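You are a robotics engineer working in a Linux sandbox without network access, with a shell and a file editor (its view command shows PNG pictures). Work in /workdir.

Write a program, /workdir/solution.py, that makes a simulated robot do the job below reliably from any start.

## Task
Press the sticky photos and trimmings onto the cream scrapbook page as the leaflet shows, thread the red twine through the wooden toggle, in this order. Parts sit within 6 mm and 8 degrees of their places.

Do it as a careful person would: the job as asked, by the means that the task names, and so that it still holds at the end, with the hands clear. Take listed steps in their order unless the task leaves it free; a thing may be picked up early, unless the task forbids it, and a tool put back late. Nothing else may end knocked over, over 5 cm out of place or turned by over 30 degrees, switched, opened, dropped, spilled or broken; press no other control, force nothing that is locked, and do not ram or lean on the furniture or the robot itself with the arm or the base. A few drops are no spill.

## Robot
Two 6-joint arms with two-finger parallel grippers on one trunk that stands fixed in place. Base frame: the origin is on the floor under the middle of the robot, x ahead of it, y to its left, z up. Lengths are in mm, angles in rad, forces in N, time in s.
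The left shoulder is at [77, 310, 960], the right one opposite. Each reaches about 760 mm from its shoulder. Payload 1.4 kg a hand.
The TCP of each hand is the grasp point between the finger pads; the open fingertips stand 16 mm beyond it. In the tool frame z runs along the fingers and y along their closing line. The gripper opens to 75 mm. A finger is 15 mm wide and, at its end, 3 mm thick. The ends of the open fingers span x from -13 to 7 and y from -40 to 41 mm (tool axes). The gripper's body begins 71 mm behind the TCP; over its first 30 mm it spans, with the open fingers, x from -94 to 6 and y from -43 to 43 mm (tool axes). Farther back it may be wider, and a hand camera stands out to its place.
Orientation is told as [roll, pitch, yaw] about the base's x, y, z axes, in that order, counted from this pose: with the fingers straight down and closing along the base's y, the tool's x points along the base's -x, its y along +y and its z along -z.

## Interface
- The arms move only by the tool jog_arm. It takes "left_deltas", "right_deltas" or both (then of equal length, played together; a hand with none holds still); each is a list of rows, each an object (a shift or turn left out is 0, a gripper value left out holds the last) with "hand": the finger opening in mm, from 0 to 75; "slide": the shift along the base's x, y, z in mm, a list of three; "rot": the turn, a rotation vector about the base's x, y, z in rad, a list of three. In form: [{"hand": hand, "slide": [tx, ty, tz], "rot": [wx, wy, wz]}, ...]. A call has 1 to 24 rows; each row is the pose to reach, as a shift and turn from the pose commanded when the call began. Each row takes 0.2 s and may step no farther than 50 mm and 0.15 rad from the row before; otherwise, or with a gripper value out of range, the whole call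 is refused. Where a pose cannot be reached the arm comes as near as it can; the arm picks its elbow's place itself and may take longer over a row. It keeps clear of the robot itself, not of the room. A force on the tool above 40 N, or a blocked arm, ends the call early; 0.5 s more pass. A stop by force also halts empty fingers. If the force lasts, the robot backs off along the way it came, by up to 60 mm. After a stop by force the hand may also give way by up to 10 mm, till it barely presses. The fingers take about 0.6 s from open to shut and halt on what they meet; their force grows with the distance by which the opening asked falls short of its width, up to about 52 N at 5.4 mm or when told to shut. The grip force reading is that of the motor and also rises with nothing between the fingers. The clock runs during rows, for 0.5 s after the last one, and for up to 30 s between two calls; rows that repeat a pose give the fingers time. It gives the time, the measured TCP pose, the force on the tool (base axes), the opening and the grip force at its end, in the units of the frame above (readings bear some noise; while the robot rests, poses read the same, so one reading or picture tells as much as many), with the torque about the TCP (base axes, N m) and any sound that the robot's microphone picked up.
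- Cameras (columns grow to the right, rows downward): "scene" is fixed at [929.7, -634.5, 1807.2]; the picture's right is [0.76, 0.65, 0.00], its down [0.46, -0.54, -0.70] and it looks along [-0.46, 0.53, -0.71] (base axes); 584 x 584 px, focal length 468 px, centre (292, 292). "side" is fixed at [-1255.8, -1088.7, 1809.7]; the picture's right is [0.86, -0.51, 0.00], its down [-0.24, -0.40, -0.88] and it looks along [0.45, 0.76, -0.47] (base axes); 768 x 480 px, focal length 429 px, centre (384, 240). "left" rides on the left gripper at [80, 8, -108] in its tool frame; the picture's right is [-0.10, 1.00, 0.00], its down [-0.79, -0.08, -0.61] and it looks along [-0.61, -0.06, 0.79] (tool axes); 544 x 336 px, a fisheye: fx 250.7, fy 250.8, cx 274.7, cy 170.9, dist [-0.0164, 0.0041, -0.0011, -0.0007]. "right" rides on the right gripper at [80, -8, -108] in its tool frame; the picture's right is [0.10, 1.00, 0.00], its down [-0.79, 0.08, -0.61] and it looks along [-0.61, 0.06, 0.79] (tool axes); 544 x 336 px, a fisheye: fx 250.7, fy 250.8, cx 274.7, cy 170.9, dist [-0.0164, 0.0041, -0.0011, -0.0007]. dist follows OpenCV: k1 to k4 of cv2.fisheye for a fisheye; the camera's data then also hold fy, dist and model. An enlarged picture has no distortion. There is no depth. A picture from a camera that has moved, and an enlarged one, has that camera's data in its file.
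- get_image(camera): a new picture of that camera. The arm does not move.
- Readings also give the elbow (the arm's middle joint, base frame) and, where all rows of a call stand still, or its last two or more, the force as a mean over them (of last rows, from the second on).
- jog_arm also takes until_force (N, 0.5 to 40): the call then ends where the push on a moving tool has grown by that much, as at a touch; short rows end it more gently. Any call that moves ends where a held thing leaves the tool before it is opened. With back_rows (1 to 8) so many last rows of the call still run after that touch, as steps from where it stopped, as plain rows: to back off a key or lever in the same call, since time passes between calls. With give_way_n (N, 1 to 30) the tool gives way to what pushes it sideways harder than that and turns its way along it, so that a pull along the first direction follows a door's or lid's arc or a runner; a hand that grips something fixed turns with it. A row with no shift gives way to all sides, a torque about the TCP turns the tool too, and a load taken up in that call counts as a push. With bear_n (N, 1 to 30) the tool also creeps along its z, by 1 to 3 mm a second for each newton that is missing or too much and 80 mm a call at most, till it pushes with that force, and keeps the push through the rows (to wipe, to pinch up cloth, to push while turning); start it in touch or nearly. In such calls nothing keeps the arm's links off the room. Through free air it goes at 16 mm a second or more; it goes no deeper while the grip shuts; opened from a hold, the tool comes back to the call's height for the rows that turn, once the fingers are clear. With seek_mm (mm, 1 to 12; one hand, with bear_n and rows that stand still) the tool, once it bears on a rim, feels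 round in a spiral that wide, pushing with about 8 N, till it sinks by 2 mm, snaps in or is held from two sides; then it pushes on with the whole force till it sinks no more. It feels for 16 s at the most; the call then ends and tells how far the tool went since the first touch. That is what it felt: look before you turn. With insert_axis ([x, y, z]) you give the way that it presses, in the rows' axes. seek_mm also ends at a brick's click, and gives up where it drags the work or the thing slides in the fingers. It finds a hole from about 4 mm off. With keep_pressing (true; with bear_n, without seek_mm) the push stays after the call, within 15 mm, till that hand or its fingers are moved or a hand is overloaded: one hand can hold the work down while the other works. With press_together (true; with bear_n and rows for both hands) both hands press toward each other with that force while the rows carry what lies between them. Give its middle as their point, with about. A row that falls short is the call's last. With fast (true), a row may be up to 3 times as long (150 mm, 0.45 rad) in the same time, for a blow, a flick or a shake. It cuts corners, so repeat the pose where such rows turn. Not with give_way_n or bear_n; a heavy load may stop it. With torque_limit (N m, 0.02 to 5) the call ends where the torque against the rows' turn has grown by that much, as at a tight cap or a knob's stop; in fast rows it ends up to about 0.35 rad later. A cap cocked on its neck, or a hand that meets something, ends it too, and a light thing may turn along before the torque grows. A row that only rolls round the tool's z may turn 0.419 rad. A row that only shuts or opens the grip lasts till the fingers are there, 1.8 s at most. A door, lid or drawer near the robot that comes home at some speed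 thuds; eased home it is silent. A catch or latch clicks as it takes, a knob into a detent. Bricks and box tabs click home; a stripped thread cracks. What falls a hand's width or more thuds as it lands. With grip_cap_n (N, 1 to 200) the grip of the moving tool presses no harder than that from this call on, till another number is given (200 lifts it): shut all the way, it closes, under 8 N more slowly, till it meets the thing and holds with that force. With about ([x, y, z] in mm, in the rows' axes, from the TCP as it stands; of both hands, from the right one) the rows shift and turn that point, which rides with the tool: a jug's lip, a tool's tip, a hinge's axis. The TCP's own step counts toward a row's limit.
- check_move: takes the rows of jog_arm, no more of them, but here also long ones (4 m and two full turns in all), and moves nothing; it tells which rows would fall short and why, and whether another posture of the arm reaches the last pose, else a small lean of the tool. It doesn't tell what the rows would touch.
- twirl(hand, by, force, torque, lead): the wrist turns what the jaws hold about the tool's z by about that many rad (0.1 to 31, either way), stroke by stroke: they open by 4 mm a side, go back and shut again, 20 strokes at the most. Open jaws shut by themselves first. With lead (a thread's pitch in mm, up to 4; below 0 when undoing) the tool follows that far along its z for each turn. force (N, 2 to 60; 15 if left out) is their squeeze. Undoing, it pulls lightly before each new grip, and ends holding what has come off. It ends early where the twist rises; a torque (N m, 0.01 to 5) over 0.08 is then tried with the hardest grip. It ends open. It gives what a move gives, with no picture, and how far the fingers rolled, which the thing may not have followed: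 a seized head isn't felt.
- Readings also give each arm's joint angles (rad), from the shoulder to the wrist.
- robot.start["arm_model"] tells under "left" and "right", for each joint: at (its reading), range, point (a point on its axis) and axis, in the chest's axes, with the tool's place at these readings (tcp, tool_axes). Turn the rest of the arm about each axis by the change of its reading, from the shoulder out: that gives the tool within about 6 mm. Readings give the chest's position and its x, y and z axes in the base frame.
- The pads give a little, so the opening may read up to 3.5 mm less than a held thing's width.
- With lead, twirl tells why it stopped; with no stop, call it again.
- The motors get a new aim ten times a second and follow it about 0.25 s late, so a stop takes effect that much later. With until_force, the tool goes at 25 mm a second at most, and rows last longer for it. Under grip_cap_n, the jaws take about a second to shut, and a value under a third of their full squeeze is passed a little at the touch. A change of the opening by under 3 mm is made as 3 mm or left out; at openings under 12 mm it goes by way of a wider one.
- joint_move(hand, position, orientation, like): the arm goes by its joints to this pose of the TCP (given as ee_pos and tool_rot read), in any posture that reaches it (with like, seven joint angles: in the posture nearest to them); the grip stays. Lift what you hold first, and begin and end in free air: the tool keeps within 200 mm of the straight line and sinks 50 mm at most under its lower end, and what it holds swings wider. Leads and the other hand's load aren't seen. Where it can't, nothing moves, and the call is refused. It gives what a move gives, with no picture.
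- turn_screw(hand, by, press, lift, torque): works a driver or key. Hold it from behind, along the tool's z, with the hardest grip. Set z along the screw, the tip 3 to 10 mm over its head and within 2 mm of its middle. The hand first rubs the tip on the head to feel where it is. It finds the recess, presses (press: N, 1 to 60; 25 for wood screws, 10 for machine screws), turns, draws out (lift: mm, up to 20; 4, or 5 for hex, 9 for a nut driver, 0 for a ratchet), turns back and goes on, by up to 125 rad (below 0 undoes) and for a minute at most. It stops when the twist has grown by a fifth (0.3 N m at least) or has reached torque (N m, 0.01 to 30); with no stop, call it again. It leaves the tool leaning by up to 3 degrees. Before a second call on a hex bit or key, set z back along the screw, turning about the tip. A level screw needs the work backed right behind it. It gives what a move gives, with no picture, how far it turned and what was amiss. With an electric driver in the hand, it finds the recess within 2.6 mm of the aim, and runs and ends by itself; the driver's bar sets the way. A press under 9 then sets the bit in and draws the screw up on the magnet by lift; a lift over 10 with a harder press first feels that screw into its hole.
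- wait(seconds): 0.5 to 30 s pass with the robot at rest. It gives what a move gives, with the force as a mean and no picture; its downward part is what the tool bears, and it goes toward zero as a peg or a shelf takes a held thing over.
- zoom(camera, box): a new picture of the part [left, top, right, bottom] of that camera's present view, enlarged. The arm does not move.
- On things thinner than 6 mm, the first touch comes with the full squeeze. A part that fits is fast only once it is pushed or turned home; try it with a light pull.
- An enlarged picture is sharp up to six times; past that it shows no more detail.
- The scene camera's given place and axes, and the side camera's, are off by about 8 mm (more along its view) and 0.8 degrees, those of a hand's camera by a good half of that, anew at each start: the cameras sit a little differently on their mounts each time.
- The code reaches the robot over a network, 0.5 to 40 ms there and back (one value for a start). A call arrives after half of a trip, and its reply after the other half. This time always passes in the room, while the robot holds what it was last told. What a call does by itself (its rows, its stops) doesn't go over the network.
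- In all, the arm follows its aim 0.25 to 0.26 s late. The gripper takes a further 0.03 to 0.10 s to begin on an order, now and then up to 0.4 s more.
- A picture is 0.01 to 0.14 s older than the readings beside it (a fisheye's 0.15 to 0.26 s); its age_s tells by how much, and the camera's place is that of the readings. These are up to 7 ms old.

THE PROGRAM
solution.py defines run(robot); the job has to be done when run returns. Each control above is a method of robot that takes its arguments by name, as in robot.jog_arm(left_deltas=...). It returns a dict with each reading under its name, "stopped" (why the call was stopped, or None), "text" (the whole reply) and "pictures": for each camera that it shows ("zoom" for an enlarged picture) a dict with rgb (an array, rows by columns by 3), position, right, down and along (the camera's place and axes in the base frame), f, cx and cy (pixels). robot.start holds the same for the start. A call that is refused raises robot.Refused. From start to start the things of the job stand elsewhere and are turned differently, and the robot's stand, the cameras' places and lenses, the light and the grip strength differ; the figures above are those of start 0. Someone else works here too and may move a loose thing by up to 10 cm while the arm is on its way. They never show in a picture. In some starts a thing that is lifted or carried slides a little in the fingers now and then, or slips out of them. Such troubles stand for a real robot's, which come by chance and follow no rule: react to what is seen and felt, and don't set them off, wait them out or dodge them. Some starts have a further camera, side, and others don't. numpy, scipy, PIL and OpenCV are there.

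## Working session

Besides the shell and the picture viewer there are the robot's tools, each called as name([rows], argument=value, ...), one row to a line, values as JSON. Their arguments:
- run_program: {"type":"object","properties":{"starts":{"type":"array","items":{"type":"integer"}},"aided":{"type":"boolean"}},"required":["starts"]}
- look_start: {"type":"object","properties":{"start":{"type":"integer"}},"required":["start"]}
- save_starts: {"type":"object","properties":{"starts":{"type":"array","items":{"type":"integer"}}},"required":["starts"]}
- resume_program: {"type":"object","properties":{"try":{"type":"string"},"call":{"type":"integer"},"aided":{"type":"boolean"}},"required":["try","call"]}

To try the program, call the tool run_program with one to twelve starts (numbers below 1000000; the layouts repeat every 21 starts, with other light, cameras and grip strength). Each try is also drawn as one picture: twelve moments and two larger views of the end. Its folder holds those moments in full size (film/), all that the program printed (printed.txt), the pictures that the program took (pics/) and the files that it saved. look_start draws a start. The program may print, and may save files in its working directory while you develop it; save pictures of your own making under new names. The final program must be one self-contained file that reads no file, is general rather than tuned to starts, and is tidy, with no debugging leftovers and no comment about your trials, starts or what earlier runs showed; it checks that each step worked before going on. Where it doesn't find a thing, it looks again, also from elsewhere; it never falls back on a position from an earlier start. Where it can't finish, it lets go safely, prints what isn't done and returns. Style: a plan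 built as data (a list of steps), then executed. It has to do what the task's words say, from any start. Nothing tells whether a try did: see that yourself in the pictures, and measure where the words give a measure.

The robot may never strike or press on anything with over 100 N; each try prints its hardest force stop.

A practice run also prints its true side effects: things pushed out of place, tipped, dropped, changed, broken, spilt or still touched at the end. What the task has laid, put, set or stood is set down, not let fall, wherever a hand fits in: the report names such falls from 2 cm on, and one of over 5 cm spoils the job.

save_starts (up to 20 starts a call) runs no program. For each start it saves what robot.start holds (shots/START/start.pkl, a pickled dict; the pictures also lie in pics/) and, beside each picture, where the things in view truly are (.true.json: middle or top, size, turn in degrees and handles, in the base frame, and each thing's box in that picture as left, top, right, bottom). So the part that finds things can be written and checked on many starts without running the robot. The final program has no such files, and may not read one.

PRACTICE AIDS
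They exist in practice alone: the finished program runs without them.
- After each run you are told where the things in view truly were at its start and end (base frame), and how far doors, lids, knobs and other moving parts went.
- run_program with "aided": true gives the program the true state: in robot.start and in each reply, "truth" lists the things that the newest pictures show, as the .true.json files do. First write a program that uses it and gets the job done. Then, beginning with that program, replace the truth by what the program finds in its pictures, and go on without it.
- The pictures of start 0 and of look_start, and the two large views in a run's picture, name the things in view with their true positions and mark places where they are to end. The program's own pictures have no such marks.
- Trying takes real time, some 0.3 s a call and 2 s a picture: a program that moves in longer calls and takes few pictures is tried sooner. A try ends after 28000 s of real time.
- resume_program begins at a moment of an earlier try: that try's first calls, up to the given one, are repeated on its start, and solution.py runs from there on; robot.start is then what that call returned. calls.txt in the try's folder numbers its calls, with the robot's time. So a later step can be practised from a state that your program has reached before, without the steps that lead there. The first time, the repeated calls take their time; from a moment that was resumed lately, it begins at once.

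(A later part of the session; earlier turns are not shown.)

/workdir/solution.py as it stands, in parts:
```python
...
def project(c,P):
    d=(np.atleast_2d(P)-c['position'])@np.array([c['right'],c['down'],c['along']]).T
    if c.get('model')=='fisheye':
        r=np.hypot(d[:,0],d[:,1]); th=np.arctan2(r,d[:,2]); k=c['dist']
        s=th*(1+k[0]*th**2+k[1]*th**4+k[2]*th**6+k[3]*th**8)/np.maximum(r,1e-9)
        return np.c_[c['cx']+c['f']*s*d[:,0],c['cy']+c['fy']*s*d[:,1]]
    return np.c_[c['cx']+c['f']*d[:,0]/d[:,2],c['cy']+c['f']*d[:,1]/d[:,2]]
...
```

```bash
cd /workdir; mkdir -p src; cat > src/a_geom.py <<'EOF'
"""Builds the seaside scrapbook page and threads the twine through its toggle.

Lengths are in mm. Unless said otherwise, poses are 4 x 4 matrices in the board frame: its origin is
on the mat under the middle of the page, x toward the page's top, y to its left, z up. The printed
lines of the page and the mat tell a hand's camera where it is in that frame.
"""
from dataclasses import dataclass

import cv2
import numpy as np
from numpy.linalg import inv, norm
from scipy.spatial.transform import Rotation


class Failed(Exception):
    """A step did not work."""


# ---------------------------------------------------------------- geometry

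UP = np.array([0.0, 0.0, 1.0])


def turn(vector):
    return cv2.Rodrigues(np.asarray(vector, float))[0]


def frame(rotation=np.eye(3), point=(0, 0, 0)):
    pose = np.eye(4)
    pose[:3, :3], pose[:3, 3] = rotation, point
    return pose


def attitude(yaw=0.0, pitch=0.0, roll=0.0):
    """Degrees; a positive pitch lifts the x axis, so that fingers reach forward."""
    yaw, pitch, roll = np.radians([yaw, pitch, roll])
    return turn([0, 0, yaw]) @ turn([0, -pitch, 0]) @ turn([roll, 0, 0])


def lying(x, y, z=0.0, yaw=0.0):
    return frame(attitude(yaw), (x, y, z))


def heading(pose):
    return np.degrees(np.arctan2(pose[1, 0], pose[0, 0]))


def slope(pose):
    return np.degrees(np.arccos(np.clip(pose[2, 2], -1, 1)))


def wrap(angle, period=360.0):
    return (angle + period / 2) % period - period / 2


def apply(pose, points):
    return np.asarray(points, float) @ pose[:3, :3].T + pose[:3, 3]


def shifted(pose, shift):
    return frame(pose[:3, :3], pose[:3, 3] + shift)


def nudged(pose, change):
    return frame(turn(change[3:]) @ pose[:3, :3], pose[:3, 3] + change[:3])


def gap(to, since):
    """The shift and the turn (a rotation vector) that take one pose to another."""
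    rotation = Rotation.from_matrix(to[:3, :3] @ since[:3, :3].T)
    return np.r_[to[:3, 3] - since[:3, 3], rotation.as_rotvec()]


def unit(vectors):
    return vectors / np.maximum(norm(vectors, axis=-1, keepdims=True), 1e-9)


def at_height(points, z):
    return np.c_[points, np.full(len(points), float(z))]


def rectangle(half_x, half_y):
    return np.array([(1, 1), (1, -1), (-1, -1), (-1, 1)]) * [float(half_x), half_y]


def circle(radius, corners=24):
    angle = -np.arange(corners) * 2 * np.pi / corners
    return radius * np.c_[np.cos(angle), np.sin(angle)]


def along(outline, step):
    """Evenly spread points on a clockwise polygon, and the outward normals there."""
    points, normals = [], []
    for a, b in zip(outline, np.roll(outline, -1, 0)):
        count = max(1, int(norm(b - a) / step))
        points.append(a + (np.arange(count)[:, None] + 0.5) / count * (b - a))
        normals.append(np.tile(unit(b - a)[::-1] * [-1, 1], (count, 1)))
    return np.vstack(points), np.vstack(normals)


EOF
cat > src/b_kit.py <<'EOF'
# ---------------------------------------------------------------- the kit and its leaflet

PAGE_Z, TABLE_Z, REST_Z = 2.0, -14.0, 8.0    # tops of the page, the table and the parts' blocks


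@dataclass(frozen=True)
class Part:
    name: str
    outline: np.ndarray    # of its top, seen from above
    height: float
    colour: tuple          # of its top's rim, as RGB in light that makes the page (200, 200, 200)
    period: float          # the turn after which its outline looks the same
    place: tuple           # x, y, z and yaw of its underside, as the leaflet shows
    holds: tuple           # x, y, yaw and width of each way to pinch it


def heart_outline():
    t = -np.arange(28) * 2 * np.pi / 28
    height = 2 + 13 * np.cos(t) - 5 * np.cos(2 * t) - 2 * np.cos(3 * t) - np.cos(4 * t)
    return 1.3 * np.c_[height, 16 * np.sin(t) ** 3]


def photo(name, colour, place):
    return Part(name, rectangle(41, 27), 7, colour, 180, place, ((0, 0, 0, 54), (-15, 0, 0, 54)))


def button(name, radius, colour, place):
    holds = tuple((0, 0, yaw, 2 * radius) for yaw in (0, 20, -20, 40, -40, 60, -60))
    return Part(name, circle(radius), 7, colour, 0, place, holds)


LIGHTHOUSE = photo("lighthouse photo", (165, 55, 65), (14, -92, PAGE_Z, -6))
PIER = photo("pier photo", (70, 150, 165), (22, 0, PAGE_Z, 0))
WHEEL = photo("big wheel photo", (205, 150, 45), (14, 92, PAGE_Z, 6))
TICKET = Part("fair ticket",
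              np.array([(14, 22), (14, -22), (9, -27), (-9, -27), (-14, -22), (-14, 22), (-9, 27), (9, 27.0)]),
              7, (215, 115, 55), 180, (-62, -2, PAGE_Z, -8), ((0, 0, 0, 54), (0, 0, 90, 28), (0, 0, -90, 28)))
TAG = Part("journaling tag",
           np.array([(21, 38), (21, -26), (10.5, -38), (-10.5, -38), (-21, -26), (-21, 38)]),
           7, (200, 165, 110), 360, (-84, -88, PAGE_Z, -8), ((0, 2, 90, 42), (0, 2, -90, 42)))
STAR = Part("yellow star", circle(1, 10) * np.tile([25, 14], 5)[:, None],
            7, (215, 160, 45), 72, (106, -116, PAGE_Z, 0), ((-13, 0, 0, 28),))
HEART = Part("pink heart", heart_outline(),
             7, (210, 125, 165), 360, (106, 116, PAGE_Z, 12), ((7, 0, 0, 41.6),))
BANNER = Part("title banner", np.array([(17, 78), (17, -78), (0, -70), (-17, -78), (-17, 78), (0, 70.0)]),
              7, (50, 85, 150), 180, (106, 0, PAGE_Z, 0),
              tuple((0, y, yaw, 34) for yaw in (90, -90) for y in (0, -25, 25)))
TOGGLE = Part("wooden toggle", rectangle(4, 20),
              20, (110, 65, 45), 180, (-80, 88, PAGE_Z, 0), ((0, 0, 0, 40),))
BLUE = button("blue button", 12, (50, 90, 155), (-87, -110, PAGE_Z + 7, -4))
GREEN = button("green button", 14, (85, 155, 95), (-112, 0, PAGE_Z, 0))
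PARTS = (LIGHTHOUSE, PIER, WHEEL, TICKET, TAG, STAR, HEART, BANNER, TOGGLE, BLUE, GREEN)
TOGGLE_PAD = rectangle(8, 13)

DARK_LINE, LIGHT_LINE, EDGE = range(3)


def printed_marks():
    """Rows of point, normal, kind and rank; the lower the rank, the harder a mark is to mistake."""
    rows = []

    def add(points, normals, z, kind, rank):
        normals = np.broadcast_to(normals, points.shape)
        rows.append(np.c_[at_height(points, z), at_height(normals, 0), np.tile([kind, rank], (len(points), 1))])

    for part in PARTS:
        x, y, z, yaw = part.place
        if z == PAGE_Z:
            points, normals = along(TOGGLE_PAD if part is TOGGLE else part.outline, 4)
            spin = attitude(yaw)[:2, :2].T
            add((points + 1.2 * normals) @ spin + (x, y), normals @ spin, PAGE_Z, DARK_LINE, 1)
    points, normals = along(rectangle(138.7, 142.4), 5)
    add(points, -normals, PAGE_Z, EDGE, 0)
    points, normals = along(rectangle(163, 418), 8)
    beside = np.abs(points[:, 1]) > 165
    add(points[beside], normals[beside], 0, EDGE, 0)
    for side in (1, -1):
        for x in range(-150, 151, 10):
            add(np.array([(x, side * y) for y in range(165, 400, 10)]), (1, 0), 0, LIGHT_LINE, 1 + bool(x % 50))
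        for y in range(170, 401, 10):
            add(np.array([(x, side * y) for x in range(-145, 150, 10)]), (0, 1), 0, LIGHT_LINE, 1 + bool(y % 50))
    return np.vstack(rows)


MARKS = printed_marks()


EOF
cat > src/c_view.py <<'EOF'
# ---------------------------------------------------------------- pictures

def sample(image, pixels):
    flat = pixels.reshape(len(pixels), -1, 2).astype(np.float32)
    values = cv2.remap(image, flat, None, cv2.INTER_LINEAR, borderMode=cv2.BORDER_REPLICATE)
    return values.reshape(pixels.shape[:-1] + image.shape[2:])


class View:
    """A picture with its lens, and the camera's pose in the board frame once that is known."""

    def __init__(self, picture):
        self.lens, self.rgb = picture, picture["rgb"]
        self.fisheye = picture.get("model") == "fisheye"
        left, _, right = np.linalg.svd(np.array([picture["right"], picture["down"], picture["along"]]).T)
        self.told = frame(left @ right, picture["position"])
        self.pose = self.told
        self.hidden = np.zeros(self.rgb.shape[:2], np.uint8)
        self.grey = np.log(cv2.GaussianBlur(self.rgb[..., 1].astype(np.float32), (0, 0), 0.7) + 12)

    def pixels(self, points, pose=None):
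        pose = self.pose if pose is None else pose
        ray, lens = (np.asarray(points, float) - pose[:3, 3]) @ pose[:3, :3], self.lens
        if self.fisheye:
            radius = np.maximum(np.hypot(ray[..., 0], ray[..., 1]), 1e-9)
            angle = np.arctan2(radius, ray[..., 2])
            scale = angle * np.polyval([*lens["dist"][::-1], 1], angle ** 2) / radius
            scale = np.where(angle < 1.02, scale, 1e2)
        else:
            scale = 1 / np.maximum(ray[..., 2], 1e-2)
        focal = np.array([lens["f"], lens.get("fy", lens["f"])])
        return ray[..., :2] * scale[..., None] * focal + (lens["cx"], lens["cy"])

    def rays(self, pixels):
        """Directions, in the camera's axes, of pixels of a picture without distortion."""
        plane = (np.atleast_2d(pixels) - (self.lens["cx"], self.lens["cy"])) / self.lens["f"]
        return unit(at_height(plane, 1))

    def clear(self, pixels, margin=3):
        """Which pixels lie in the picture and are not hidden."""
        size = np.array(self.rgb.shape[1::-1])
        inside = ((pixels > margin) & (pixels < size - 1 - margin)).all(-1)
        index = np.clip(pixels, 0, size - 1).astype(int)
        return inside & (self.hidden[index[..., 1], index[..., 0]] == 0)

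    def hide(self, points):
        corners = np.clip(self.pixels(points), -9000, 9000).astype(np.int32)
        cv2.fillConvexPoly(self.hidden, cv2.convexHull(corners), 1)

    def box(self, points):
        """A square part of the picture around some points, for zoom."""
        pixels, size = self.pixels(points), np.array(self.rgb.shape[1::-1])
        half = np.clip(np.ptp(pixels, axis=0).max() / 2, 24, size.min() / 2 - 1)
        middle = np.clip((pixels.min(0) + pixels.max(0)) / 2, half, size - half)
        return [int(v) for v in (*(middle - half), *(middle + half))]

    def across(self, points, normals, pose=None):
        """Pixels of points on lines, with the lines' normals and tangents there, and pixels per mm."""
        pixels = self.pixels(points, pose)
        tangent = unit(self.pixels(points + 0.5 * normals[1], pose) - pixels)
        normal = tangent[:, ::-1] * [-1, 1]
        scale = 2 * ((self.pixels(points + 0.5 * normals[0], pose) - pixels) * normal).sum(1)
        return pixels, normal * np.sign(scale)[:, None], tangent, np.abs(scale)


def profiles(image, pixels, normal, tangent, offsets):
    """The image across lines, averaged over a short stretch along them."""
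    grid = offsets[:, None, None] * normal[:, None, None] + np.arange(-3, 4, 1.5)[:, None] * tangent[:, None, None]
    return sample(image, pixels[:, None, None] + grid).mean(2)


def peak(strength, shape, offsets, reach):
    """For each row, the offset within reach of the greatest strength (refined on shape) and that strength."""
    rows = np.arange(len(strength))
    best = 1 + np.where(np.abs(offsets) <= reach[:, None], strength, -1e9)[:, 1:-1].argmax(1)
    before, here, after = (shape[rows, best + k] for k in (-1, 0, 1))
    return offsets[best] + np.clip((before - after) / 2 / np.minimum(before - 2 * here + after, -1e-6), -1, 1), best


def fit_to_lines(project, pose, guess, firmness, found, normal, weight, reach):
    """Moves a pose till the points that it projects meet the lines found; a robust least squares fit."""
    steps = np.diag([0.1] * 3 + [0.001] * 3)
    for tolerance in np.geomspace(max(1, reach / 2), max(0.6, reach / 16), 6):
        pixels = project(pose)
        miss = ((found - pixels) * normal).sum(1)
        slopes = np.stack([((project(nudged(pose, s)) - pixels) * normal).sum(1) / s.sum() for s in steps], 1)
        slopes[np.abs(slopes).max(1) > 1e5] = 0
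        trust = weight / (1 + (miss / tolerance) ** 2) ** 2 / (2 * tolerance) ** 2
        information = slopes.T @ (slopes * trust[:, None])
        pull = slopes.T @ (trust * miss) - firmness @ gap(pose, guess)
        pose = nudged(pose, np.linalg.solve(information + firmness, pull))
    return pose, information, miss


def fit_camera(view, pose, guess, spread, stages):
    """Fits the camera's pose to the printed marks, stage by stage (rank of marks, search in pixels).

    Returns the pose, what the picture tells of it (an information matrix), the number of marks met,
    and the number met among those that a slip by one square of the grid would lose.
    """
    information, met, telling = np.zeros((6, 6)), 0, 0
    width = 2 if view.lens["f"] < 400 else 3
    for rank, reach in stages:
        marks = MARKS[MARKS[:, 7] <= rank]
        marks = marks[view.clear(view.pixels(marks[:, :3], pose), 4)]
        pixels, normal, tangent, scale = view.across(marks[:, :3], (marks[:, 3:6], np.cross(marks[:, 3:6], UP)), pose)
        sharp = (scale < 50) & (scale > np.array([0.12, 0.35, 0.7])[marks[:, 7].astype(int)])
        marks, pixels, normal, tangent, scale = (a[sharp] for a in (marks, pixels, normal, tangent, scale))
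        if len(marks) < 8:
            continue
        offsets = np.arange(-reach - width - 1, reach + width + 2)
        grey = profiles(view.grey, pixels, normal, tangent, offsets)
        before, here, after = grey[:, :-2 * width], grey[:, width:-width], grey[:, 2 * width:]
        kind = marks[:, 6:7].astype(int)
        contrast = np.choose(kind, [np.minimum(before, after) - here, here - np.maximum(before, after),
                                    (after - before) / 4])
        shape = np.choose(kind, [before + after - 2 * here, 2 * here - before - after, np.exp(after) - np.exp(before)])
        limit = np.where(marks[:, 7] == 2, np.minimum(reach, 4 * scale), reach)
        offset, best = peak(np.where(kind == EDGE, shape, contrast), shape, offsets[width:-width], limit)
        seen = contrast[np.arange(len(best)), best] > np.array([0.02, 0.04, 0.06])[kind[:, 0]]
        marks, found, normal = marks[seen], (pixels + offset[:, None] * normal)[seen], normal[seen]
        pose, information, miss = fit_to_lines(lambda p: view.pixels(marks[:, :3], p), pose, guess, inv(spread),
                                               found, normal, np.where(marks[:, 6] == EDGE, 0.5, 1), reach)
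        good = np.abs(miss) < 1
        met, telling = good.sum(), (good & (marks[:, 6] != LIGHT_LINE)).sum()
    return pose, information, met, telling


def top_view(view, middle, half, z, step):
    """The plane at height z as seen from above (rows along x, columns along y), with what of it is in sight."""
    x, y = (np.arange(-h, h + step, step) + m for m, h in zip(middle, np.broadcast_to(half, 2)))
    grid = np.stack(np.broadcast_arrays(x[:, None], y[None], z), -1).astype(float)
    pixels = view.pixels(grid)
    return sample(view.rgb, pixels), view.clear(pixels), grid


def search_board(view):
    """The board's rough pose in the base frame, from a picture of a fixed camera, or None."""
    def features(rgb):
        rgb = np.log(cv2.GaussianBlur(rgb.astype(np.float32), (0, 0), 1) + 15)
        return np.dstack([rgb[..., 1], 1.5 * (rgb[..., 0] - rgb[..., 1])])

    step, best = 6.0, (0.6, None)
    ahead = np.arange(-35, 36) * step
    grid = np.stack(np.meshgrid(ahead[3:-3], ahead, indexing="ij"), -1)
    patterns = {}
    for yaw in range(-40, 41, 5):
        x, y = np.abs(grid @ attitude(yaw)[:2, :2]).transpose(2, 0, 1)
        layers = [(x < 139) & (y < 142), (x < 152) & (y < 152), x < 164]
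        colours = [(205, 200, 190), (160, 65, 70), (52, 54, 64)]
        patterns[yaw] = features(np.select([m[..., None] for m in layers], colours, (180, 155, 120)))
    for z in range(600, 901, 20):
        rgb, in_sight, grid = top_view(view, (520, 0), (480, 680), z, step)
        seen = features(np.where(in_sight[..., None], rgb, 120))
        for yaw, pattern in patterns.items():
            _, score, _, (column, row) = cv2.minMaxLoc(cv2.matchTemplate(seen, pattern, cv2.TM_CCOEFF_NORMED))
            if score > best[0]:
                x, y, _ = grid[row + pattern.shape[0] // 2, column + pattern.shape[1] // 2]
                best = score, lying(x, y, z, yaw)
    return best[1]


def fit_board(view, board):
    """Refines the board's pose in the base frame on a picture of a fixed camera; None if it does not fit."""
    view.pose = inv(board) @ view.told
    lever = np.eye(6)
    lever[:3, 3:] = np.cross(np.eye(3), view.pose[:3, 3]).T
    spread = lever @ np.diag(np.square([30, 30, 30, 0.02, 0.02, 0.1])) @ lever.T
    view.pose, _, _, telling = fit_camera(view, view.pose, view.pose, spread,
                                          ((0, 30), (0, 14), (0, 8), (1, 6), (1, 4), (2, 2)))
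    board = view.told @ inv(view.pose)
    return lying(*board[:3, 3], heading(board)) if telling > 80 else None


def fingertip_ray(view, expected):
    """The direction, in the camera's axes, of a dark fingertip near a pixel, against the page."""
    half = int(0.085 * view.lens["f"])
    left, top = np.maximum(expected.astype(int) - half, 0)
    patch = view.rgb[top:int(expected[1]) + half, left:int(expected[0]) + half, 1]
    patch = cv2.resize(cv2.GaussianBlur(patch.astype(np.float32), (0, 0), 1), None, fx=4, fy=4)
    dark, light = np.percentile(patch, (2, 70))
    size = int(view.lens["f"] / 60) * 2 + 1
    finger = cv2.morphologyEx((patch < (dark + light) / 2).astype(np.uint8), cv2.MORPH_OPEN,
                              cv2.getStructuringElement(cv2.MORPH_ELLIPSE, (size, size)))
    count, labels, stats, _ = cv2.connectedComponentsWithStats(finger)
    if count < 2 or light < 2 * dark:
        raise Failed("a fingertip does not show against the page")
    finger = labels == 1 + stats[1:, cv2.CC_STAT_AREA].argmax()
    row = np.flatnonzero(finger.any(1))[0]
    column = np.flatnonzero(finger[min(row + size // 3, len(finger) - 1)]).mean()
    return view.rays([left + (column - 1.5) / 4, top + (row - 2) / 4])[0]


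EOF
cat > src/e_arm.py <<'EOF'
# ---------------------------------------------------------------- arms

# A hand's own frame is at the middle of the fingers' flat ends: x away from the camera, y along the
# closing line, z back along the fingers.
FINGERS_DOWN = np.diag([-1.0, 1.0, -1.0])
HAND_IN_TOOL = frame(FINGERS_DOWN, (2, 0, 16))
END_HALF = 5.0                                                 # half the length of a finger's flat end
FRICTION = np.array([2.5, 14, 10, 7, 7, 6]) * 1e-3             # rad by which each joint trails its command
STIFFNESS = np.array([80, 80, 80, 40, 10, 10]) * 1e3           # N mm per rad
WORKING_JOINTS = np.array([0, 1, 1, 1, np.pi / 2, 0])


class Linkage:
    """The kinematics of an arm in the base frame, from the robot's own description."""

    def __init__(self, start, side):
        model = start["arm_model"][side]
        chest = frame(np.array(start["chest axes"]).T, start["chest position"])
        moving = [i for i, (low, high) in enumerate(model["range"]) if high > low]
        self.zero, self.limits = np.array(model["at"])[moving], np.array(model["range"])[moving]
        self.points = apply(chest, model["point"])[moving]
        self.axes = unit(np.array(model["axis"])[moving] @ chest[:3, :3].T)
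        tool = chest @ frame(np.array(model["tool_axes"]).T, model["tcp"])
        self.hand = frame(Rotation.from_matrix(tool[:3, :3]).as_matrix(), tool[:3, 3]) @ HAND_IN_TOOL

    def forward(self, joints):
        """The hand's pose and its Jacobian."""
        rotation, shift, points, axes = np.eye(3), np.zeros(3), [], []
        for axis, point, angle in zip(self.axes, self.points, joints - self.zero):
            points.append(rotation @ point + shift)
            axes.append(rotation @ axis)
            rotation = rotation @ turn(axis * angle)
            shift = points[-1] - rotation @ point
        pose = frame(rotation, shift) @ self.hand
        return pose, np.vstack([np.cross(axes, pose[:3, 3] - points).T, np.transpose(axes)])

    def inverse(self, pose, joints=WORKING_JOINTS):
        """The joints that come nearest to a pose, and by how much they miss it."""
        weight, before = np.array([1, 1, 1, 200, 200, 200.0]), np.inf
        for _ in range(40):
            now, jacobian = self.forward(joints)
            miss, jacobian = weight * gap(pose, now), weight[:, None] * jacobian
            if norm(miss) < 0.02 or abs(before - norm(miss)) < 0.003 * norm(miss):
                break
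            before = norm(miss)
            step = np.linalg.solve(jacobian.T @ jacobian + 10 * np.eye(6), jacobian.T @ miss)
            joints = np.clip(joints + step * min(1, 0.4 / np.abs(step).max()), *self.limits.T)
        return joints, norm(miss)


class Arm:
    """Moves a hand in the board frame, and learns from each picture how its readings err."""

    # Spreads of the errors: joint zeros, sag, joint gains, the hand, the board, and a local remainder.
    LOCAL = np.array([1.2] * 3 + [0.004] * 3)
    SPREADS = np.r_[[0.025] * 5, 0.05, [0.02] * 4, [0.006] * 6, [1.5] * 3, [0.01] * 3,
                    15, 15, 15, 0.003, 0.003, 0.025, LOCAL]

    def __init__(self, robot, side):
        self.robot, self.side = robot, side
        self.linkage = Linkage(robot.start, side)
        self.board = np.eye(4)
        self.errors, self.doubt = np.zeros(len(self.SPREADS)), np.diag(self.SPREADS ** 2)
        self.joints, self.droop = self.linkage.zero, np.zeros(6)
        self.read(robot.start)
        self.command, self.aim = self.reading, self.joints
        self.overview = View(robot.start["pictures"][side])
        self.camera = inv(self.reading) @ self.overview.told

    def read(self, reply):
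        rotation = Rotation.from_euler("xyz", reply[f"{self.side}_tool_rot"]).as_matrix() @ FINGERS_DOWN
        self.reading = frame(rotation, reply[f"{self.side}_ee_pos"]) @ HAND_IN_TOOL
        self.joints = self.linkage.inverse(self.reading, self.joints)[0]
        self.opening = reply[f"{self.side}_gripper_width"]
        self.force = np.array(reply.get(f"{self.side}_mean force", reply[f"{self.side}_wrist_force"]))

    # -- where the hand truly is

    def error_model(self, joints):
        """The hand's pose by the readings, and how each error would move it."""
        pose, jacobian = self.linkage.forward(joints)
        pose, spin = inv(self.board) @ pose, np.kron(np.eye(2), self.board[:3, :3].T)
        jacobian = spin @ jacobian
        load = -(jacobian[2] + np.cross(jacobian[3:].T, pose[:3, :3] @ (30, 0, 80))[:, 2]) / 400
        board = np.eye(6)
        board[:3, 3:] = np.cross(np.eye(3), pose[:3, 3]).T
        return pose, np.hstack([jacobian, (jacobian * load)[:, 1:5], jacobian * (joints - WORKING_JOINTS),
                                np.kron(np.eye(2), pose[:3, :3]), board, np.eye(6)])

    @property
    def pose(self):
        pose, model = self.error_model(self.joints)
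        return nudged(pose, model @ self.errors)

    def solve(self, pose, joints=WORKING_JOINTS):
        """The joint readings at which the hand truly has a pose, and by how much they miss it."""
        target = pose
        for _ in range(3):
            joints, miss = self.linkage.inverse(self.board @ target, joints)
            target = nudged(pose, -self.error_model(joints)[1] @ self.errors)
        return joints, miss

    def reaches(self, pose, margin=0.06):
        joints, miss = self.solve(pose)
        low, high = self.linkage.limits.T
        return miss < 0.5 and min((joints - low).min(), (high - joints).min()) > margin and joints[2] > 4 * margin

    def bearing(self, point):
        """The direction of a point from the shoulder, in degrees."""
        x, y, _ = point - apply(inv(self.board), self.linkage.points[0])
        return np.degrees(np.arctan2(y, x))

    def picture(self, around=None):
        """A picture from where the hand is believed to be, enlarged around some points if given."""
        self.overview.pose = self.pose @ self.camera
        if around is None:
            view = self.overview = View(self.robot.get_image(camera=self.side)["pictures"][self.side])
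        else:
            view = View(self.robot.zoom(camera=self.side, box=self.overview.box(around))["pictures"]["zoom"])
        view.pose = self.pose @ self.camera
        return view

    def hide_fingers(self, view):
        half = self.opening / 2
        for side in (1, -1):
            corners = [(-7, -1, -1), (-7, 5, -1), (7, -1, -1), (7, 5, -1), (-9, 9, 15), (22, -1, 15), (-9, -1, 15),
                       (-9, 32, 65), (-9, -1, 65), (60, -1, 65), (60, 32, 65)]
            view.hide(apply(self.pose, [(x, side * (half + y), z) for x, y, z in corners]))
        view.hide(apply(self.pose, [(x, y, z) for x in (-5, 90) for y in (-75, 75) for z in (72, 120)]))

    def look(self):
        """Takes a picture and corrects the belief about the hand's pose by the marks in it."""
        view = self.picture()
        self.hide_fingers(view)
        believed, model = self.pose, self.error_model(self.joints)[1]
        lever = np.eye(6)
        lever[:3, 3:] = np.cross(np.eye(3), view.pose[:3, 3] - believed[:3, 3]).T
        spread = lever @ (model @ self.doubt @ model.T + np.diag(self.LOCAL ** 2)) @ lever.T
        fine = ((1, 5), (2, 3), (2, 2))
        if np.trace(spread[:3, :3]) > 150:
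            searches = [((0, 50), (0, 25), (0, 12), (1, 10)) + fine, ((0, 25), (1, 14), (1, 8)) + fine]
        else:
            searches = [fine, ((0, 14), (1, 8)) + fine]
        fits = [fit_camera(view, view.pose, view.pose, spread, stages) for stages in searches]
        camera, information, met, telling = max(fits, key=lambda fit: fit[2] + 3 * fit[3])
        view.located = met > 60 and telling > 10
        if view.located:
            noise = inv(lever.T @ information @ lever + np.diag(0.01 / self.LOCAL ** 2)) * 0.5
            surprise = gap(camera @ inv(self.camera), believed)
            gain = self.doubt @ model.T @ inv(model @ self.doubt @ model.T + noise)
            self.errors = self.errors + gain @ surprise
            self.doubt = self.doubt - gain @ model @ self.doubt
            view.pose = self.pose @ self.camera
        return view

    def find_fingertips(self):
        """Places the camera on the hand by where the fingertips show at two openings."""
        rows, values = [np.array([[0, 0, 0, 1.0]])], [[1.65]]
        for opening in (30, 75):
            self.grip(opening)
            view = self.picture(apply(self.pose, [(-END_HALF, y, 0) for y in (-55, 55)]))
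            for side in (1, -1):
                corner = np.array([-END_HALF, side * self.opening / 2, 0])
                ray = self.camera[:3, :3] @ fingertip_ray(view, view.pixels(corner + (0, side * 1.65, 0), self.camera))
                off_ray = np.eye(3) - np.outer(ray, ray)
                rows.append(np.c_[off_ray, -side * off_ray[:, 1]])
                values.append(off_ray @ corner)
        rows, values = np.vstack(rows), np.hstack(values)
        answer = np.linalg.lstsq(rows, values, rcond=None)[0]
        if np.abs(rows @ answer - values).max() > 0.8 or norm(answer[:3] - self.camera[:3, 3]) > 20:
            raise Failed("the fingertips do not show where they can be")
        self.camera = frame(self.camera[:3, :3], answer[:3])

    # -- moving

    def jog(self, aims, opening=None, **options):
        """Commands the joints to each aim in turn; False if the robot ended that early."""
        poses, before = [self.command], self.reading
        for aim in aims:
            last, change = poses[-1], gap(self.linkage.forward(aim)[0], poses[-1])
            count = 1 + int(max(norm(change[:3]) / 45, norm(change[3:]) / 0.14))
            poses += [nudged(last, change * (k + 1) / count) for k in range(count)]
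        complete = True
        while complete and len(poses) > 1:
            tools = [pose @ inv(HAND_IN_TOOL) for pose in poses[:25]]
            rows = [{"slide": c[:3].tolist(), "rot": c[3:].tolist()} for c in (gap(t, tools[0]) for t in tools[1:])]
            if opening is not None:
                rows = [dict(row, hand=float(np.clip(opening, 0, 75))) for row in rows]
            reply = self.robot.jog_arm(**{f"{self.side}_deltas": rows}, **options)
            self.read(reply)
            complete = not reply["stopped"] and "out of reach" not in reply["text"]
            if complete:
                poses = poses[len(rows):]
            else:
                way = [nudged(a, gap(b, a) * k / 10) for a, b in zip(poses, poses[1:25]) for k in range(11)]
                poses = [min(way, key=lambda pose: norm(gap(pose, self.reading) * [1, 1, 1, 50, 50, 50]))]
        self.command = poses[0]
        self.aim = self.linkage.inverse(self.command, self.joints)[0]
        kept = np.exp(-0.03 - norm(gap(self.reading, before) * [1, 1, 1, 100, 100, 100]) / 150)
        fade = np.r_[np.ones(len(self.errors) - 6), [kept] * 6]
        self.errors, self.doubt = fade * self.errors, self.doubt * np.outer(fade, fade)
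        self.doubt[-6:, -6:] += np.diag((1 - kept ** 2) * self.LOCAL ** 2)
        return complete

    def follow(self, path, opening=None, free=True):
        """Runs through joint positions with the command leading by each joint's friction."""
        ways = np.tanh(np.diff([self.joints, *path], axis=0) / 0.001)
        low, high = self.linkage.limits.T
        aims = np.clip(path + ways * FRICTION + self.droop, low + 0.01, high - 0.01)
        complete = self.jog([*aims, aims[-1]], opening)
        if complete and free:
            lag = self.aim - self.joints - ways[-1] * FRICTION
            self.droop = np.clip(self.droop + ways[-1] ** 2 * (lag - self.droop), -0.03, 0.03)
        return complete

    def line(self, pose, step):
        """Joint positions along the straight way to a pose."""
        start = self.pose
        change, path = gap(pose, start), [self.joints]
        count = 1 + int(max(norm(change[:3]) / step, norm(change[3:]) / 0.1))
        for k in range(count):
            path.append(self.solve(nudged(start, change * (k + 1) / count), path[-1])[0])
        return np.array(path[1:])

    def move(self, pose, step=30.0, within=None, opening=None, free=True):
        """Goes straight to a pose, and corrects what is left till it is within a distance of it."""
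        complete = self.follow(self.line(pose, step), opening, free)
        for _ in range(6 if within else 0):
            if not complete or norm(gap(pose, self.pose) * [1, 1, 1, 30, 30, 30]) < within:
                break
            complete = self.follow(self.line(pose, step))
        return complete

    def grip(self, opening, **options):
        return self.jog([self.aim] * 4, opening, **options)

    def push(self, force):
        """Bears on what the hand touches with a force (N, board axes)."""
        torque = (self.board[:3, :3] @ force) @ self.linkage.forward(self.joints)[1][:3]
        lead = torque / STIFFNESS + np.tanh(torque / 200) * FRICTION + self.droop
        shares = (0.25, 0.5, 0.75, 1, 1, 1, 1, 1)
        return self.jog([self.aim + share * (self.joints + lead - self.aim) for share in shares])

    def vantage(self, point, distance, above=0.0):
        """A pose from which the camera has a point some degrees off the fingertips, on their open side."""
        sight = attitude(pitch=-above) @ unit(-self.camera[:3, 3])
        for pitch in range(0, 46, 5):
            for swing in (0, 15, -15):
                rotation = attitude(self.bearing(point) + swing, pitch)
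                pose = frame(rotation, point - rotation @ (distance * sight + self.camera[:3, 3]))
                if pose[2, 3] > 45 and self.reaches(pose):
                    return pose
        return None

    def park(self):
        point = self.linkage.points[0] * [1, 1, 0] + (220, 130 if self.side == "left" else -130, 960)
        self.move(inv(self.board) @ frame(point=point), step=40)


EOF
cat > dev/x_survey.py <<'EOF'
import pickle,time
LOG=[]
def survey(robot):
    arms={s:Arm(robot,s) for s in('left','right')}
    for a in arms.values(): a.park()
    v=View(robot.get_image(camera='scene')['pictures']['scene'])
    board=search_board(v)
    z=View(robot.zoom(camera='scene',box=v.box(apply(board,at_height(rectangle(190,190),0))))['pictures']['zoom'])
    b2=fit_board(z,board)
    T={t['name']:t for t in robot.start['truth']}
    page=np.array(T['wooden toggle']['centre'])+[75,-220,-18]
    print('board',board[:3,3]-page,heading(board),b2[:3,3]-page,heading(b2))
    for a in arms.values(): a.board=b2
    return arms,page,z
def calibrate(a):
    a.move(a.vantage(np.array([0,0,2.]),270),step=40)
    c=a.camera[:3,3].copy(); a.find_fingertips(); p=a.pose; v=a.look()
    print(a.side,'cam',a.camera[:3,3]-c,v.located,gap(a.pose,p)*[1,1,1,57,57,57])
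np.set_printoptions(precision=1,suppress=True,linewidth=170)
EOF
cat > dev/x1.py <<'EOF'
def run(robot):
    arms,page,z=survey(robot)
    LOG.append(('scene',z.lens,z.pose,None))
    for s,spots in(('right',[(100,-215,0),(-5,-215,0),(45,-305,0),(115,-310,0),(-90,-300,-90),(-90,-205,0)]),('left',[(-75,220,0),(-75,310,0),(5,270,-90),(100,215,0),(100,310,0),(85,482,0)])):
        a=arms[s]; calibrate(a)
        for x,y,yaw in spots:
            for pt in range(0,40,5):
                P=frame(attitude(yaw,pt),(x,y,45 if y<400 else 25))
                if a.reaches(P): break
            a.move(shifted(P,(0,0,0)) if y<400 else shifted(P,(0,0,25)))
            e0=gap(P,a.pose)[:3]; p=a.pose; v=a.look(); d=gap(a.pose,p)*[1,1,1,57,57,57]
            LOG.append(((s,x,y,'raw'),v.lens,v.pose,v.hidden))
            es=[]
            for i in range(3):
                a.move(P); es.append(norm(gap(P,a.pose)[:3]))
            p=a.pose; v=a.look(); d2=gap(a.pose,p)[:3]
            zz=a.picture(at_height(rectangle(45,45 if yaw==0 else 85)+(x,y),15 if y<400 else -10)); a.hide_fingers(zz)
            LOG.append(((s,x,y,'zoom'),zz.lens,zz.pose,zz.hidden))
            print(s[0],x,y,pt,v.located,'first',e0,'look',d,'iter',np.array(es),'look2',d2)
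        if s=='left': a.move(shifted(a.pose,(0,0,40)))
        a.park()
    pickle.dump(LOG,open('log.pkl','wb'))
EOF
cat src/*.py dev/x_survey.py dev/x1.py > solution.py
cat > dev/t5.py <<'EOF'
import glob,pickle,json,time
for f in sorted(glob.glob('src/*.py')): exec(open(f).read())
np.set_printoptions(precision=1,suppress=True,linewidth=170)
for s in range(20):
    st=pickle.load(open(f'shots/{s}/start.pkl','rb')); t=time.time()
    T={t['name']:t for f in glob.glob(f'shots/{s}/pics/*.true.json') for t in json.load(open(f))['things']}
    page=np.array(T['wooden toggle']['centre'])+[75,-220,-18]
    v=View(st['pictures']['scene']); b=search_board(v)
    print(s,None if b is None else (b[:3,3]-page,round(heading(b))),round(time.time()-t,1),st['pictures']['left']['f'],st['pictures']['left']['rgb'].shape,st['pictures']['scene']['rgb'].shape)
EOF
python3 dev/t5.py
```

```text
0 (array([13., -8., 26.]), 0) 0.8 250.7 (336, 544, 3) (584, 584, 3)
1 (array([  7., -18.,   6.]), 0) 0.8 250.7 (336, 544, 3) (584, 584, 3)
2 (array([15., -8.,  6.]), 0) 0.8 250.7 (336, 544, 3) (584, 584, 3)
3 (array([-23., -12.,   6.]), 0) 0.8 250.7 (336, 544, 3) (584, 584, 3)
4 (array([ 1.,  4., 26.]), 0) 0.8 250.7 (336, 544, 3) (584, 584, 3)
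5 (array([-3.,  2.,  6.]), 0) 0.8 250.7 (336, 544, 3) (584, 584, 3)
6 (array([ -9.,   2., -14.]), 0) 0.8 250.7 (336, 544, 3) (584, 584, 3)
7 (array([ -7., -10.,   6.]), 0) 0.8 250.7 (336, 544, 3) (584, 584, 3)
8 (array([ -9., -16.,   6.]), 0) 0.8 250.7 (336, 544, 3) (584, 584, 3)
9 (array([-9.,  2., 26.]), 0) 0.8 250.7 (336, 544, 3) (584, 584, 3)
10 (array([ 3., -4., 26.]), 0) 0.8 250.7 (336, 544, 3) (584, 584, 3)
11 (array([-11., -14.,   6.]), 0) 0.8 250.7 (336, 544, 3) (584, 584, 3)
12 (array([-17., -30.,   6.]), 0) 0.8 250.7 (336, 544, 3) (584, 584, 3)
13 (array([3., 2., 6.]), 0) 0.8 250.7 (336, 544, 3) (584, 584, 3)
14 (array([ 7., 12.,  6.]), 0) 0.8 250.7 (336, 544, 3) (584, 584, 3)
15 (array([  9., -30.,   6.]), 0) 0.8 250.7 (336, 544, 3) (584, 584, 3)
16 (array([ 25., -14.,  26.]), 0) 0.8 250.7 (336, 544, 3) (584, 584, 3)
17 (array([-19., -20., -14.]), 0) 0.8 250.7 (336, 544, 3) (584, 584, 3)
18 (array([-23.,  -2.,   6.]), 0) 0.8 250.7 (336, 544, 3) (584, 584, 3)
19 (array([ 27., -12.,  26.]), 0) 0.8 250.7 (336, 544, 3) (584, 584, 3)
```

```bash
cd /workdir && ls && wc -l src/*.py dev/*.py && cat src/a_geom.py src/b_kit.py
```

```text
dev
pics
runs
shots
solution.py
src
start0
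  100 src/a_geom.py
   87 src/b_kit.py
  193 src/c_view.py
  259 src/e_arm.py
   39 dev/base.py
   17 dev/e1.py
   27 dev/e2.py
   26 dev/e3.py
   41 dev/fitpage.py
   35 dev/kin.py
   13 dev/mont.py
   17 dev/mosaic.py
   43 dev/mosaic2.py
   40 dev/reach.py
   27 dev/t1.py
   29 dev/t2.py
   35 dev/t3.py
   25 dev/t4.py
    9 dev/t5.py
  116 dev/vis.py
   22 dev/x1.py
   19 dev/x_survey.py
 1219 total
"""Builds the seaside scrapbook page and threads the twine through its toggle.

Lengths are in mm. Unless said otherwise, poses are 4 x 4 matrices in the board frame: its origin is
on the mat under the middle of the page, x toward the page's top, y to its left, z up. The printed
lines of the page and the mat tell a hand's camera where it is in that frame.
"""
from dataclasses import dataclass

import cv2
import numpy as np
from numpy.linalg import inv, norm
from scipy.spatial.transform import Rotation


class Failed(Exception):
    """A step did not work."""


# ---------------------------------------------------------------- geometry

UP = np.array([0.0, 0.0, 1.0])


def turn(vector):
    return cv2.Rodrigues(np.asarray(vector, float))[0]


def frame(rotation=np.eye(3), point=(0, 0, 0)):
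    pose = np.eye(4)
    pose[:3, :3], pose[:3, 3] = rotation, point
    return pose


def attitude(yaw=0.0, pitch=0.0, roll=0.0):
    """Degrees; a positive pitch lifts the x axis, so that fingers reach forward."""
    yaw, pitch, roll = np.radians([yaw, pitch, roll])
    return turn([0, 0, yaw]) @ turn([0, -pitch, 0]) @ turn([roll, 0, 0])


def lying(x, y, z=0.0, yaw=0.0):
    return frame(attitude(yaw), (x, y, z))


def heading(pose):
    return np.degrees(np.arctan2(pose[1, 0], pose[0, 0]))


def slope(pose):
    return np.degrees(np.arccos(np.clip(pose[2, 2], -1, 1)))


def wrap(angle, period=360.0):
    return (angle + period / 2) % period - period / 2


def apply(pose, points):
    return np.asarray(points, float) @ pose[:3, :3].T + pose[:3, 3]


def shifted(pose, shift):
    return frame(pose[:3, :3], pose[:3, 3] + shift)


def nudged(pose, change):
    return frame(turn(change[3:]) @ pose[:3, :3], pose[:3, 3] + change[:3])


def gap(to, since):
    """The shift and the turn (a rotation vector) that take one pose to another."""
    rotation = Rotation.from_matrix(to[:3, :3] @ since[:3, :3].T)
    return np.r_[to[:3, 3] - since[:3, 3], rotation.as_rotvec()]


def unit(vectors):
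    return vectors / np.maximum(norm(vectors, axis=-1, keepdims=True), 1e-9)


def at_height(points, z):
    return np.c_[points, np.full(len(points), float(z))]


def rectangle(half_x, half_y):
    return np.array([(1, 1), (1, -1), (-1, -1), (-1, 1)]) * [float(half_x), half_y]


def circle(radius, corners=24):
    angle = -np.arange(corners) * 2 * np.pi / corners
    return radius * np.c_[np.cos(angle), np.sin(angle)]


def along(outline, step):
    """Evenly spread points on a clockwise polygon, and the outward normals there."""
    points, normals = [], []
    for a, b in zip(outline, np.roll(outline, -1, 0)):
        count = max(1, int(norm(b - a) / step))
        points.append(a + (np.arange(count)[:, None] + 0.5) / count * (b - a))
        normals.append(np.tile(unit(b - a)[::-1] * [-1, 1], (count, 1)))
    return np.vstack(points), np.vstack(normals)


# ---------------------------------------------------------------- the kit and its leaflet

PAGE_Z, TABLE_Z, REST_Z = 2.0, -14.0, 8.0    # tops of the page, the table and the parts' blocks


@dataclass(frozen=True)
class Part:
    name: str
    outline: np.ndarray    # of its top, seen from above
    height: float
    colour: tuple          # of its top's rim, as RGB in light that makes the page (200, 200, 200)
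    period: float          # the turn after which its outline looks the same
    place: tuple           # x, y, z and yaw of its underside, as the leaflet shows
    holds: tuple           # x, y, yaw and width of each way to pinch it


def heart_outline():
    t = -np.arange(28) * 2 * np.pi / 28
    height = 2 + 13 * np.cos(t) - 5 * np.cos(2 * t) - 2 * np.cos(3 * t) - np.cos(4 * t)
    return 1.3 * np.c_[height, 16 * np.sin(t) ** 3]


def photo(name, colour, place):
    return Part(name, rectangle(41, 27), 7, colour, 180, place, ((0, 0, 0, 54), (-15, 0, 0, 54)))


def button(name, radius, colour, place):
    holds = tuple((0, 0, yaw, 2 * radius) for yaw in (0, 20, -20, 40, -40, 60, -60))
    return Part(name, circle(radius), 7, colour, 0, place, holds)


LIGHTHOUSE = photo("lighthouse photo", (165, 55, 65), (14, -92, PAGE_Z, -6))
PIER = photo("pier photo", (70, 150, 165), (22, 0, PAGE_Z, 0))
WHEEL = photo("big wheel photo", (205, 150, 45), (14, 92, PAGE_Z, 6))
TICKET = Part("fair ticket",
              np.array([(14, 22), (14, -22), (9, -27), (-9, -27), (-14, -22), (-14, 22), (-9, 27), (9, 27.0)]),
              7, (215, 115, 55), 180, (-62, -2, PAGE_Z, -8), ((0, 0, 0, 54), (0, 0, 90, 28), (0, 0, -90, 28)))
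TAG = Part("journaling tag",
           np.array([(21, 38), (21, -26), (10.5, -38), (-10.5, -38), (-21, -26), (-21, 38)]),
           7, (200, 165, 110), 360, (-84, -88, PAGE_Z, -8), ((0, 2, 90, 42), (0, 2, -90, 42)))
STAR = Part("yellow star", circle(1, 10) * np.tile([25, 14], 5)[:, None],
            7, (215, 160, 45), 72, (106, -116, PAGE_Z, 0), ((-13, 0, 0, 28),))
HEART = Part("pink heart", heart_outline(),
             7, (210, 125, 165), 360, (106, 116, PAGE_Z, 12), ((7, 0, 0, 41.6),))
BANNER = Part("title banner", np.array([(17, 78), (17, -78), (0, -70), (-17, -78), (-17, 78), (0, 70.0)]),
              7, (50, 85, 150), 180, (106, 0, PAGE_Z, 0),
              tuple((0, y, yaw, 34) for yaw in (90, -90) for y in (0, -25, 25)))
TOGGLE = Part("wooden toggle", rectangle(4, 20),
              20, (110, 65, 45), 180, (-80, 88, PAGE_Z, 0), ((0, 0, 0, 40),))
BLUE = button("blue button", 12, (50, 90, 155), (-87, -110, PAGE_Z + 7, -4))
GREEN = button("green button", 14, (85, 155, 95), (-112, 0, PAGE_Z, 0))
PARTS = (LIGHTHOUSE, PIER, WHEEL, TICKET, TAG, STAR, HEART, BANNER, TOGGLE, BLUE, GREEN)
TOGGLE_PAD = rectangle(8, 13)

DARK_LINE, LIGHT_LINE, EDGE = range(3)


def printed_marks():
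    """Rows of point, normal, kind and rank; the lower the rank, the harder a mark is to mistake."""
    rows = []

    def add(points, normals, z, kind, rank):
        normals = np.broadcast_to(normals, points.shape)
        rows.append(np.c_[at_height(points, z), at_height(normals, 0), np.tile([kind, rank], (len(points), 1))])

    for part in PARTS:
        x, y, z, yaw = part.place
        if z == PAGE_Z:
            points, normals = along(TOGGLE_PAD if part is TOGGLE else part.outline, 4)
            spin = attitude(yaw)[:2, :2].T
            add((points + 1.2 * normals) @ spin + (x, y), normals @ spin, PAGE_Z, DARK_LINE, 1)
    points, normals = along(rectangle(138.7, 142.4), 5)
    add(points, -normals, PAGE_Z, EDGE, 0)
    points, normals = along(rectangle(163, 418), 8)
    beside = np.abs(points[:, 1]) > 165
    add(points[beside], normals[beside], 0, EDGE, 0)
    for side in (1, -1):
        for x in range(-150, 151, 10):
            add(np.array([(x, side * y) for y in range(165, 400, 10)]), (1, 0), 0, LIGHT_LINE, 1 + bool(x % 50))
        for y in range(170, 401, 10):
            add(np.array([(x, side * y) for x in range(-145, 150, 10)]), (0, 1), 0, LIGHT_LINE, 1 + bool(y % 50))
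    return np.vstack(rows)


MARKS = printed_marks()
```

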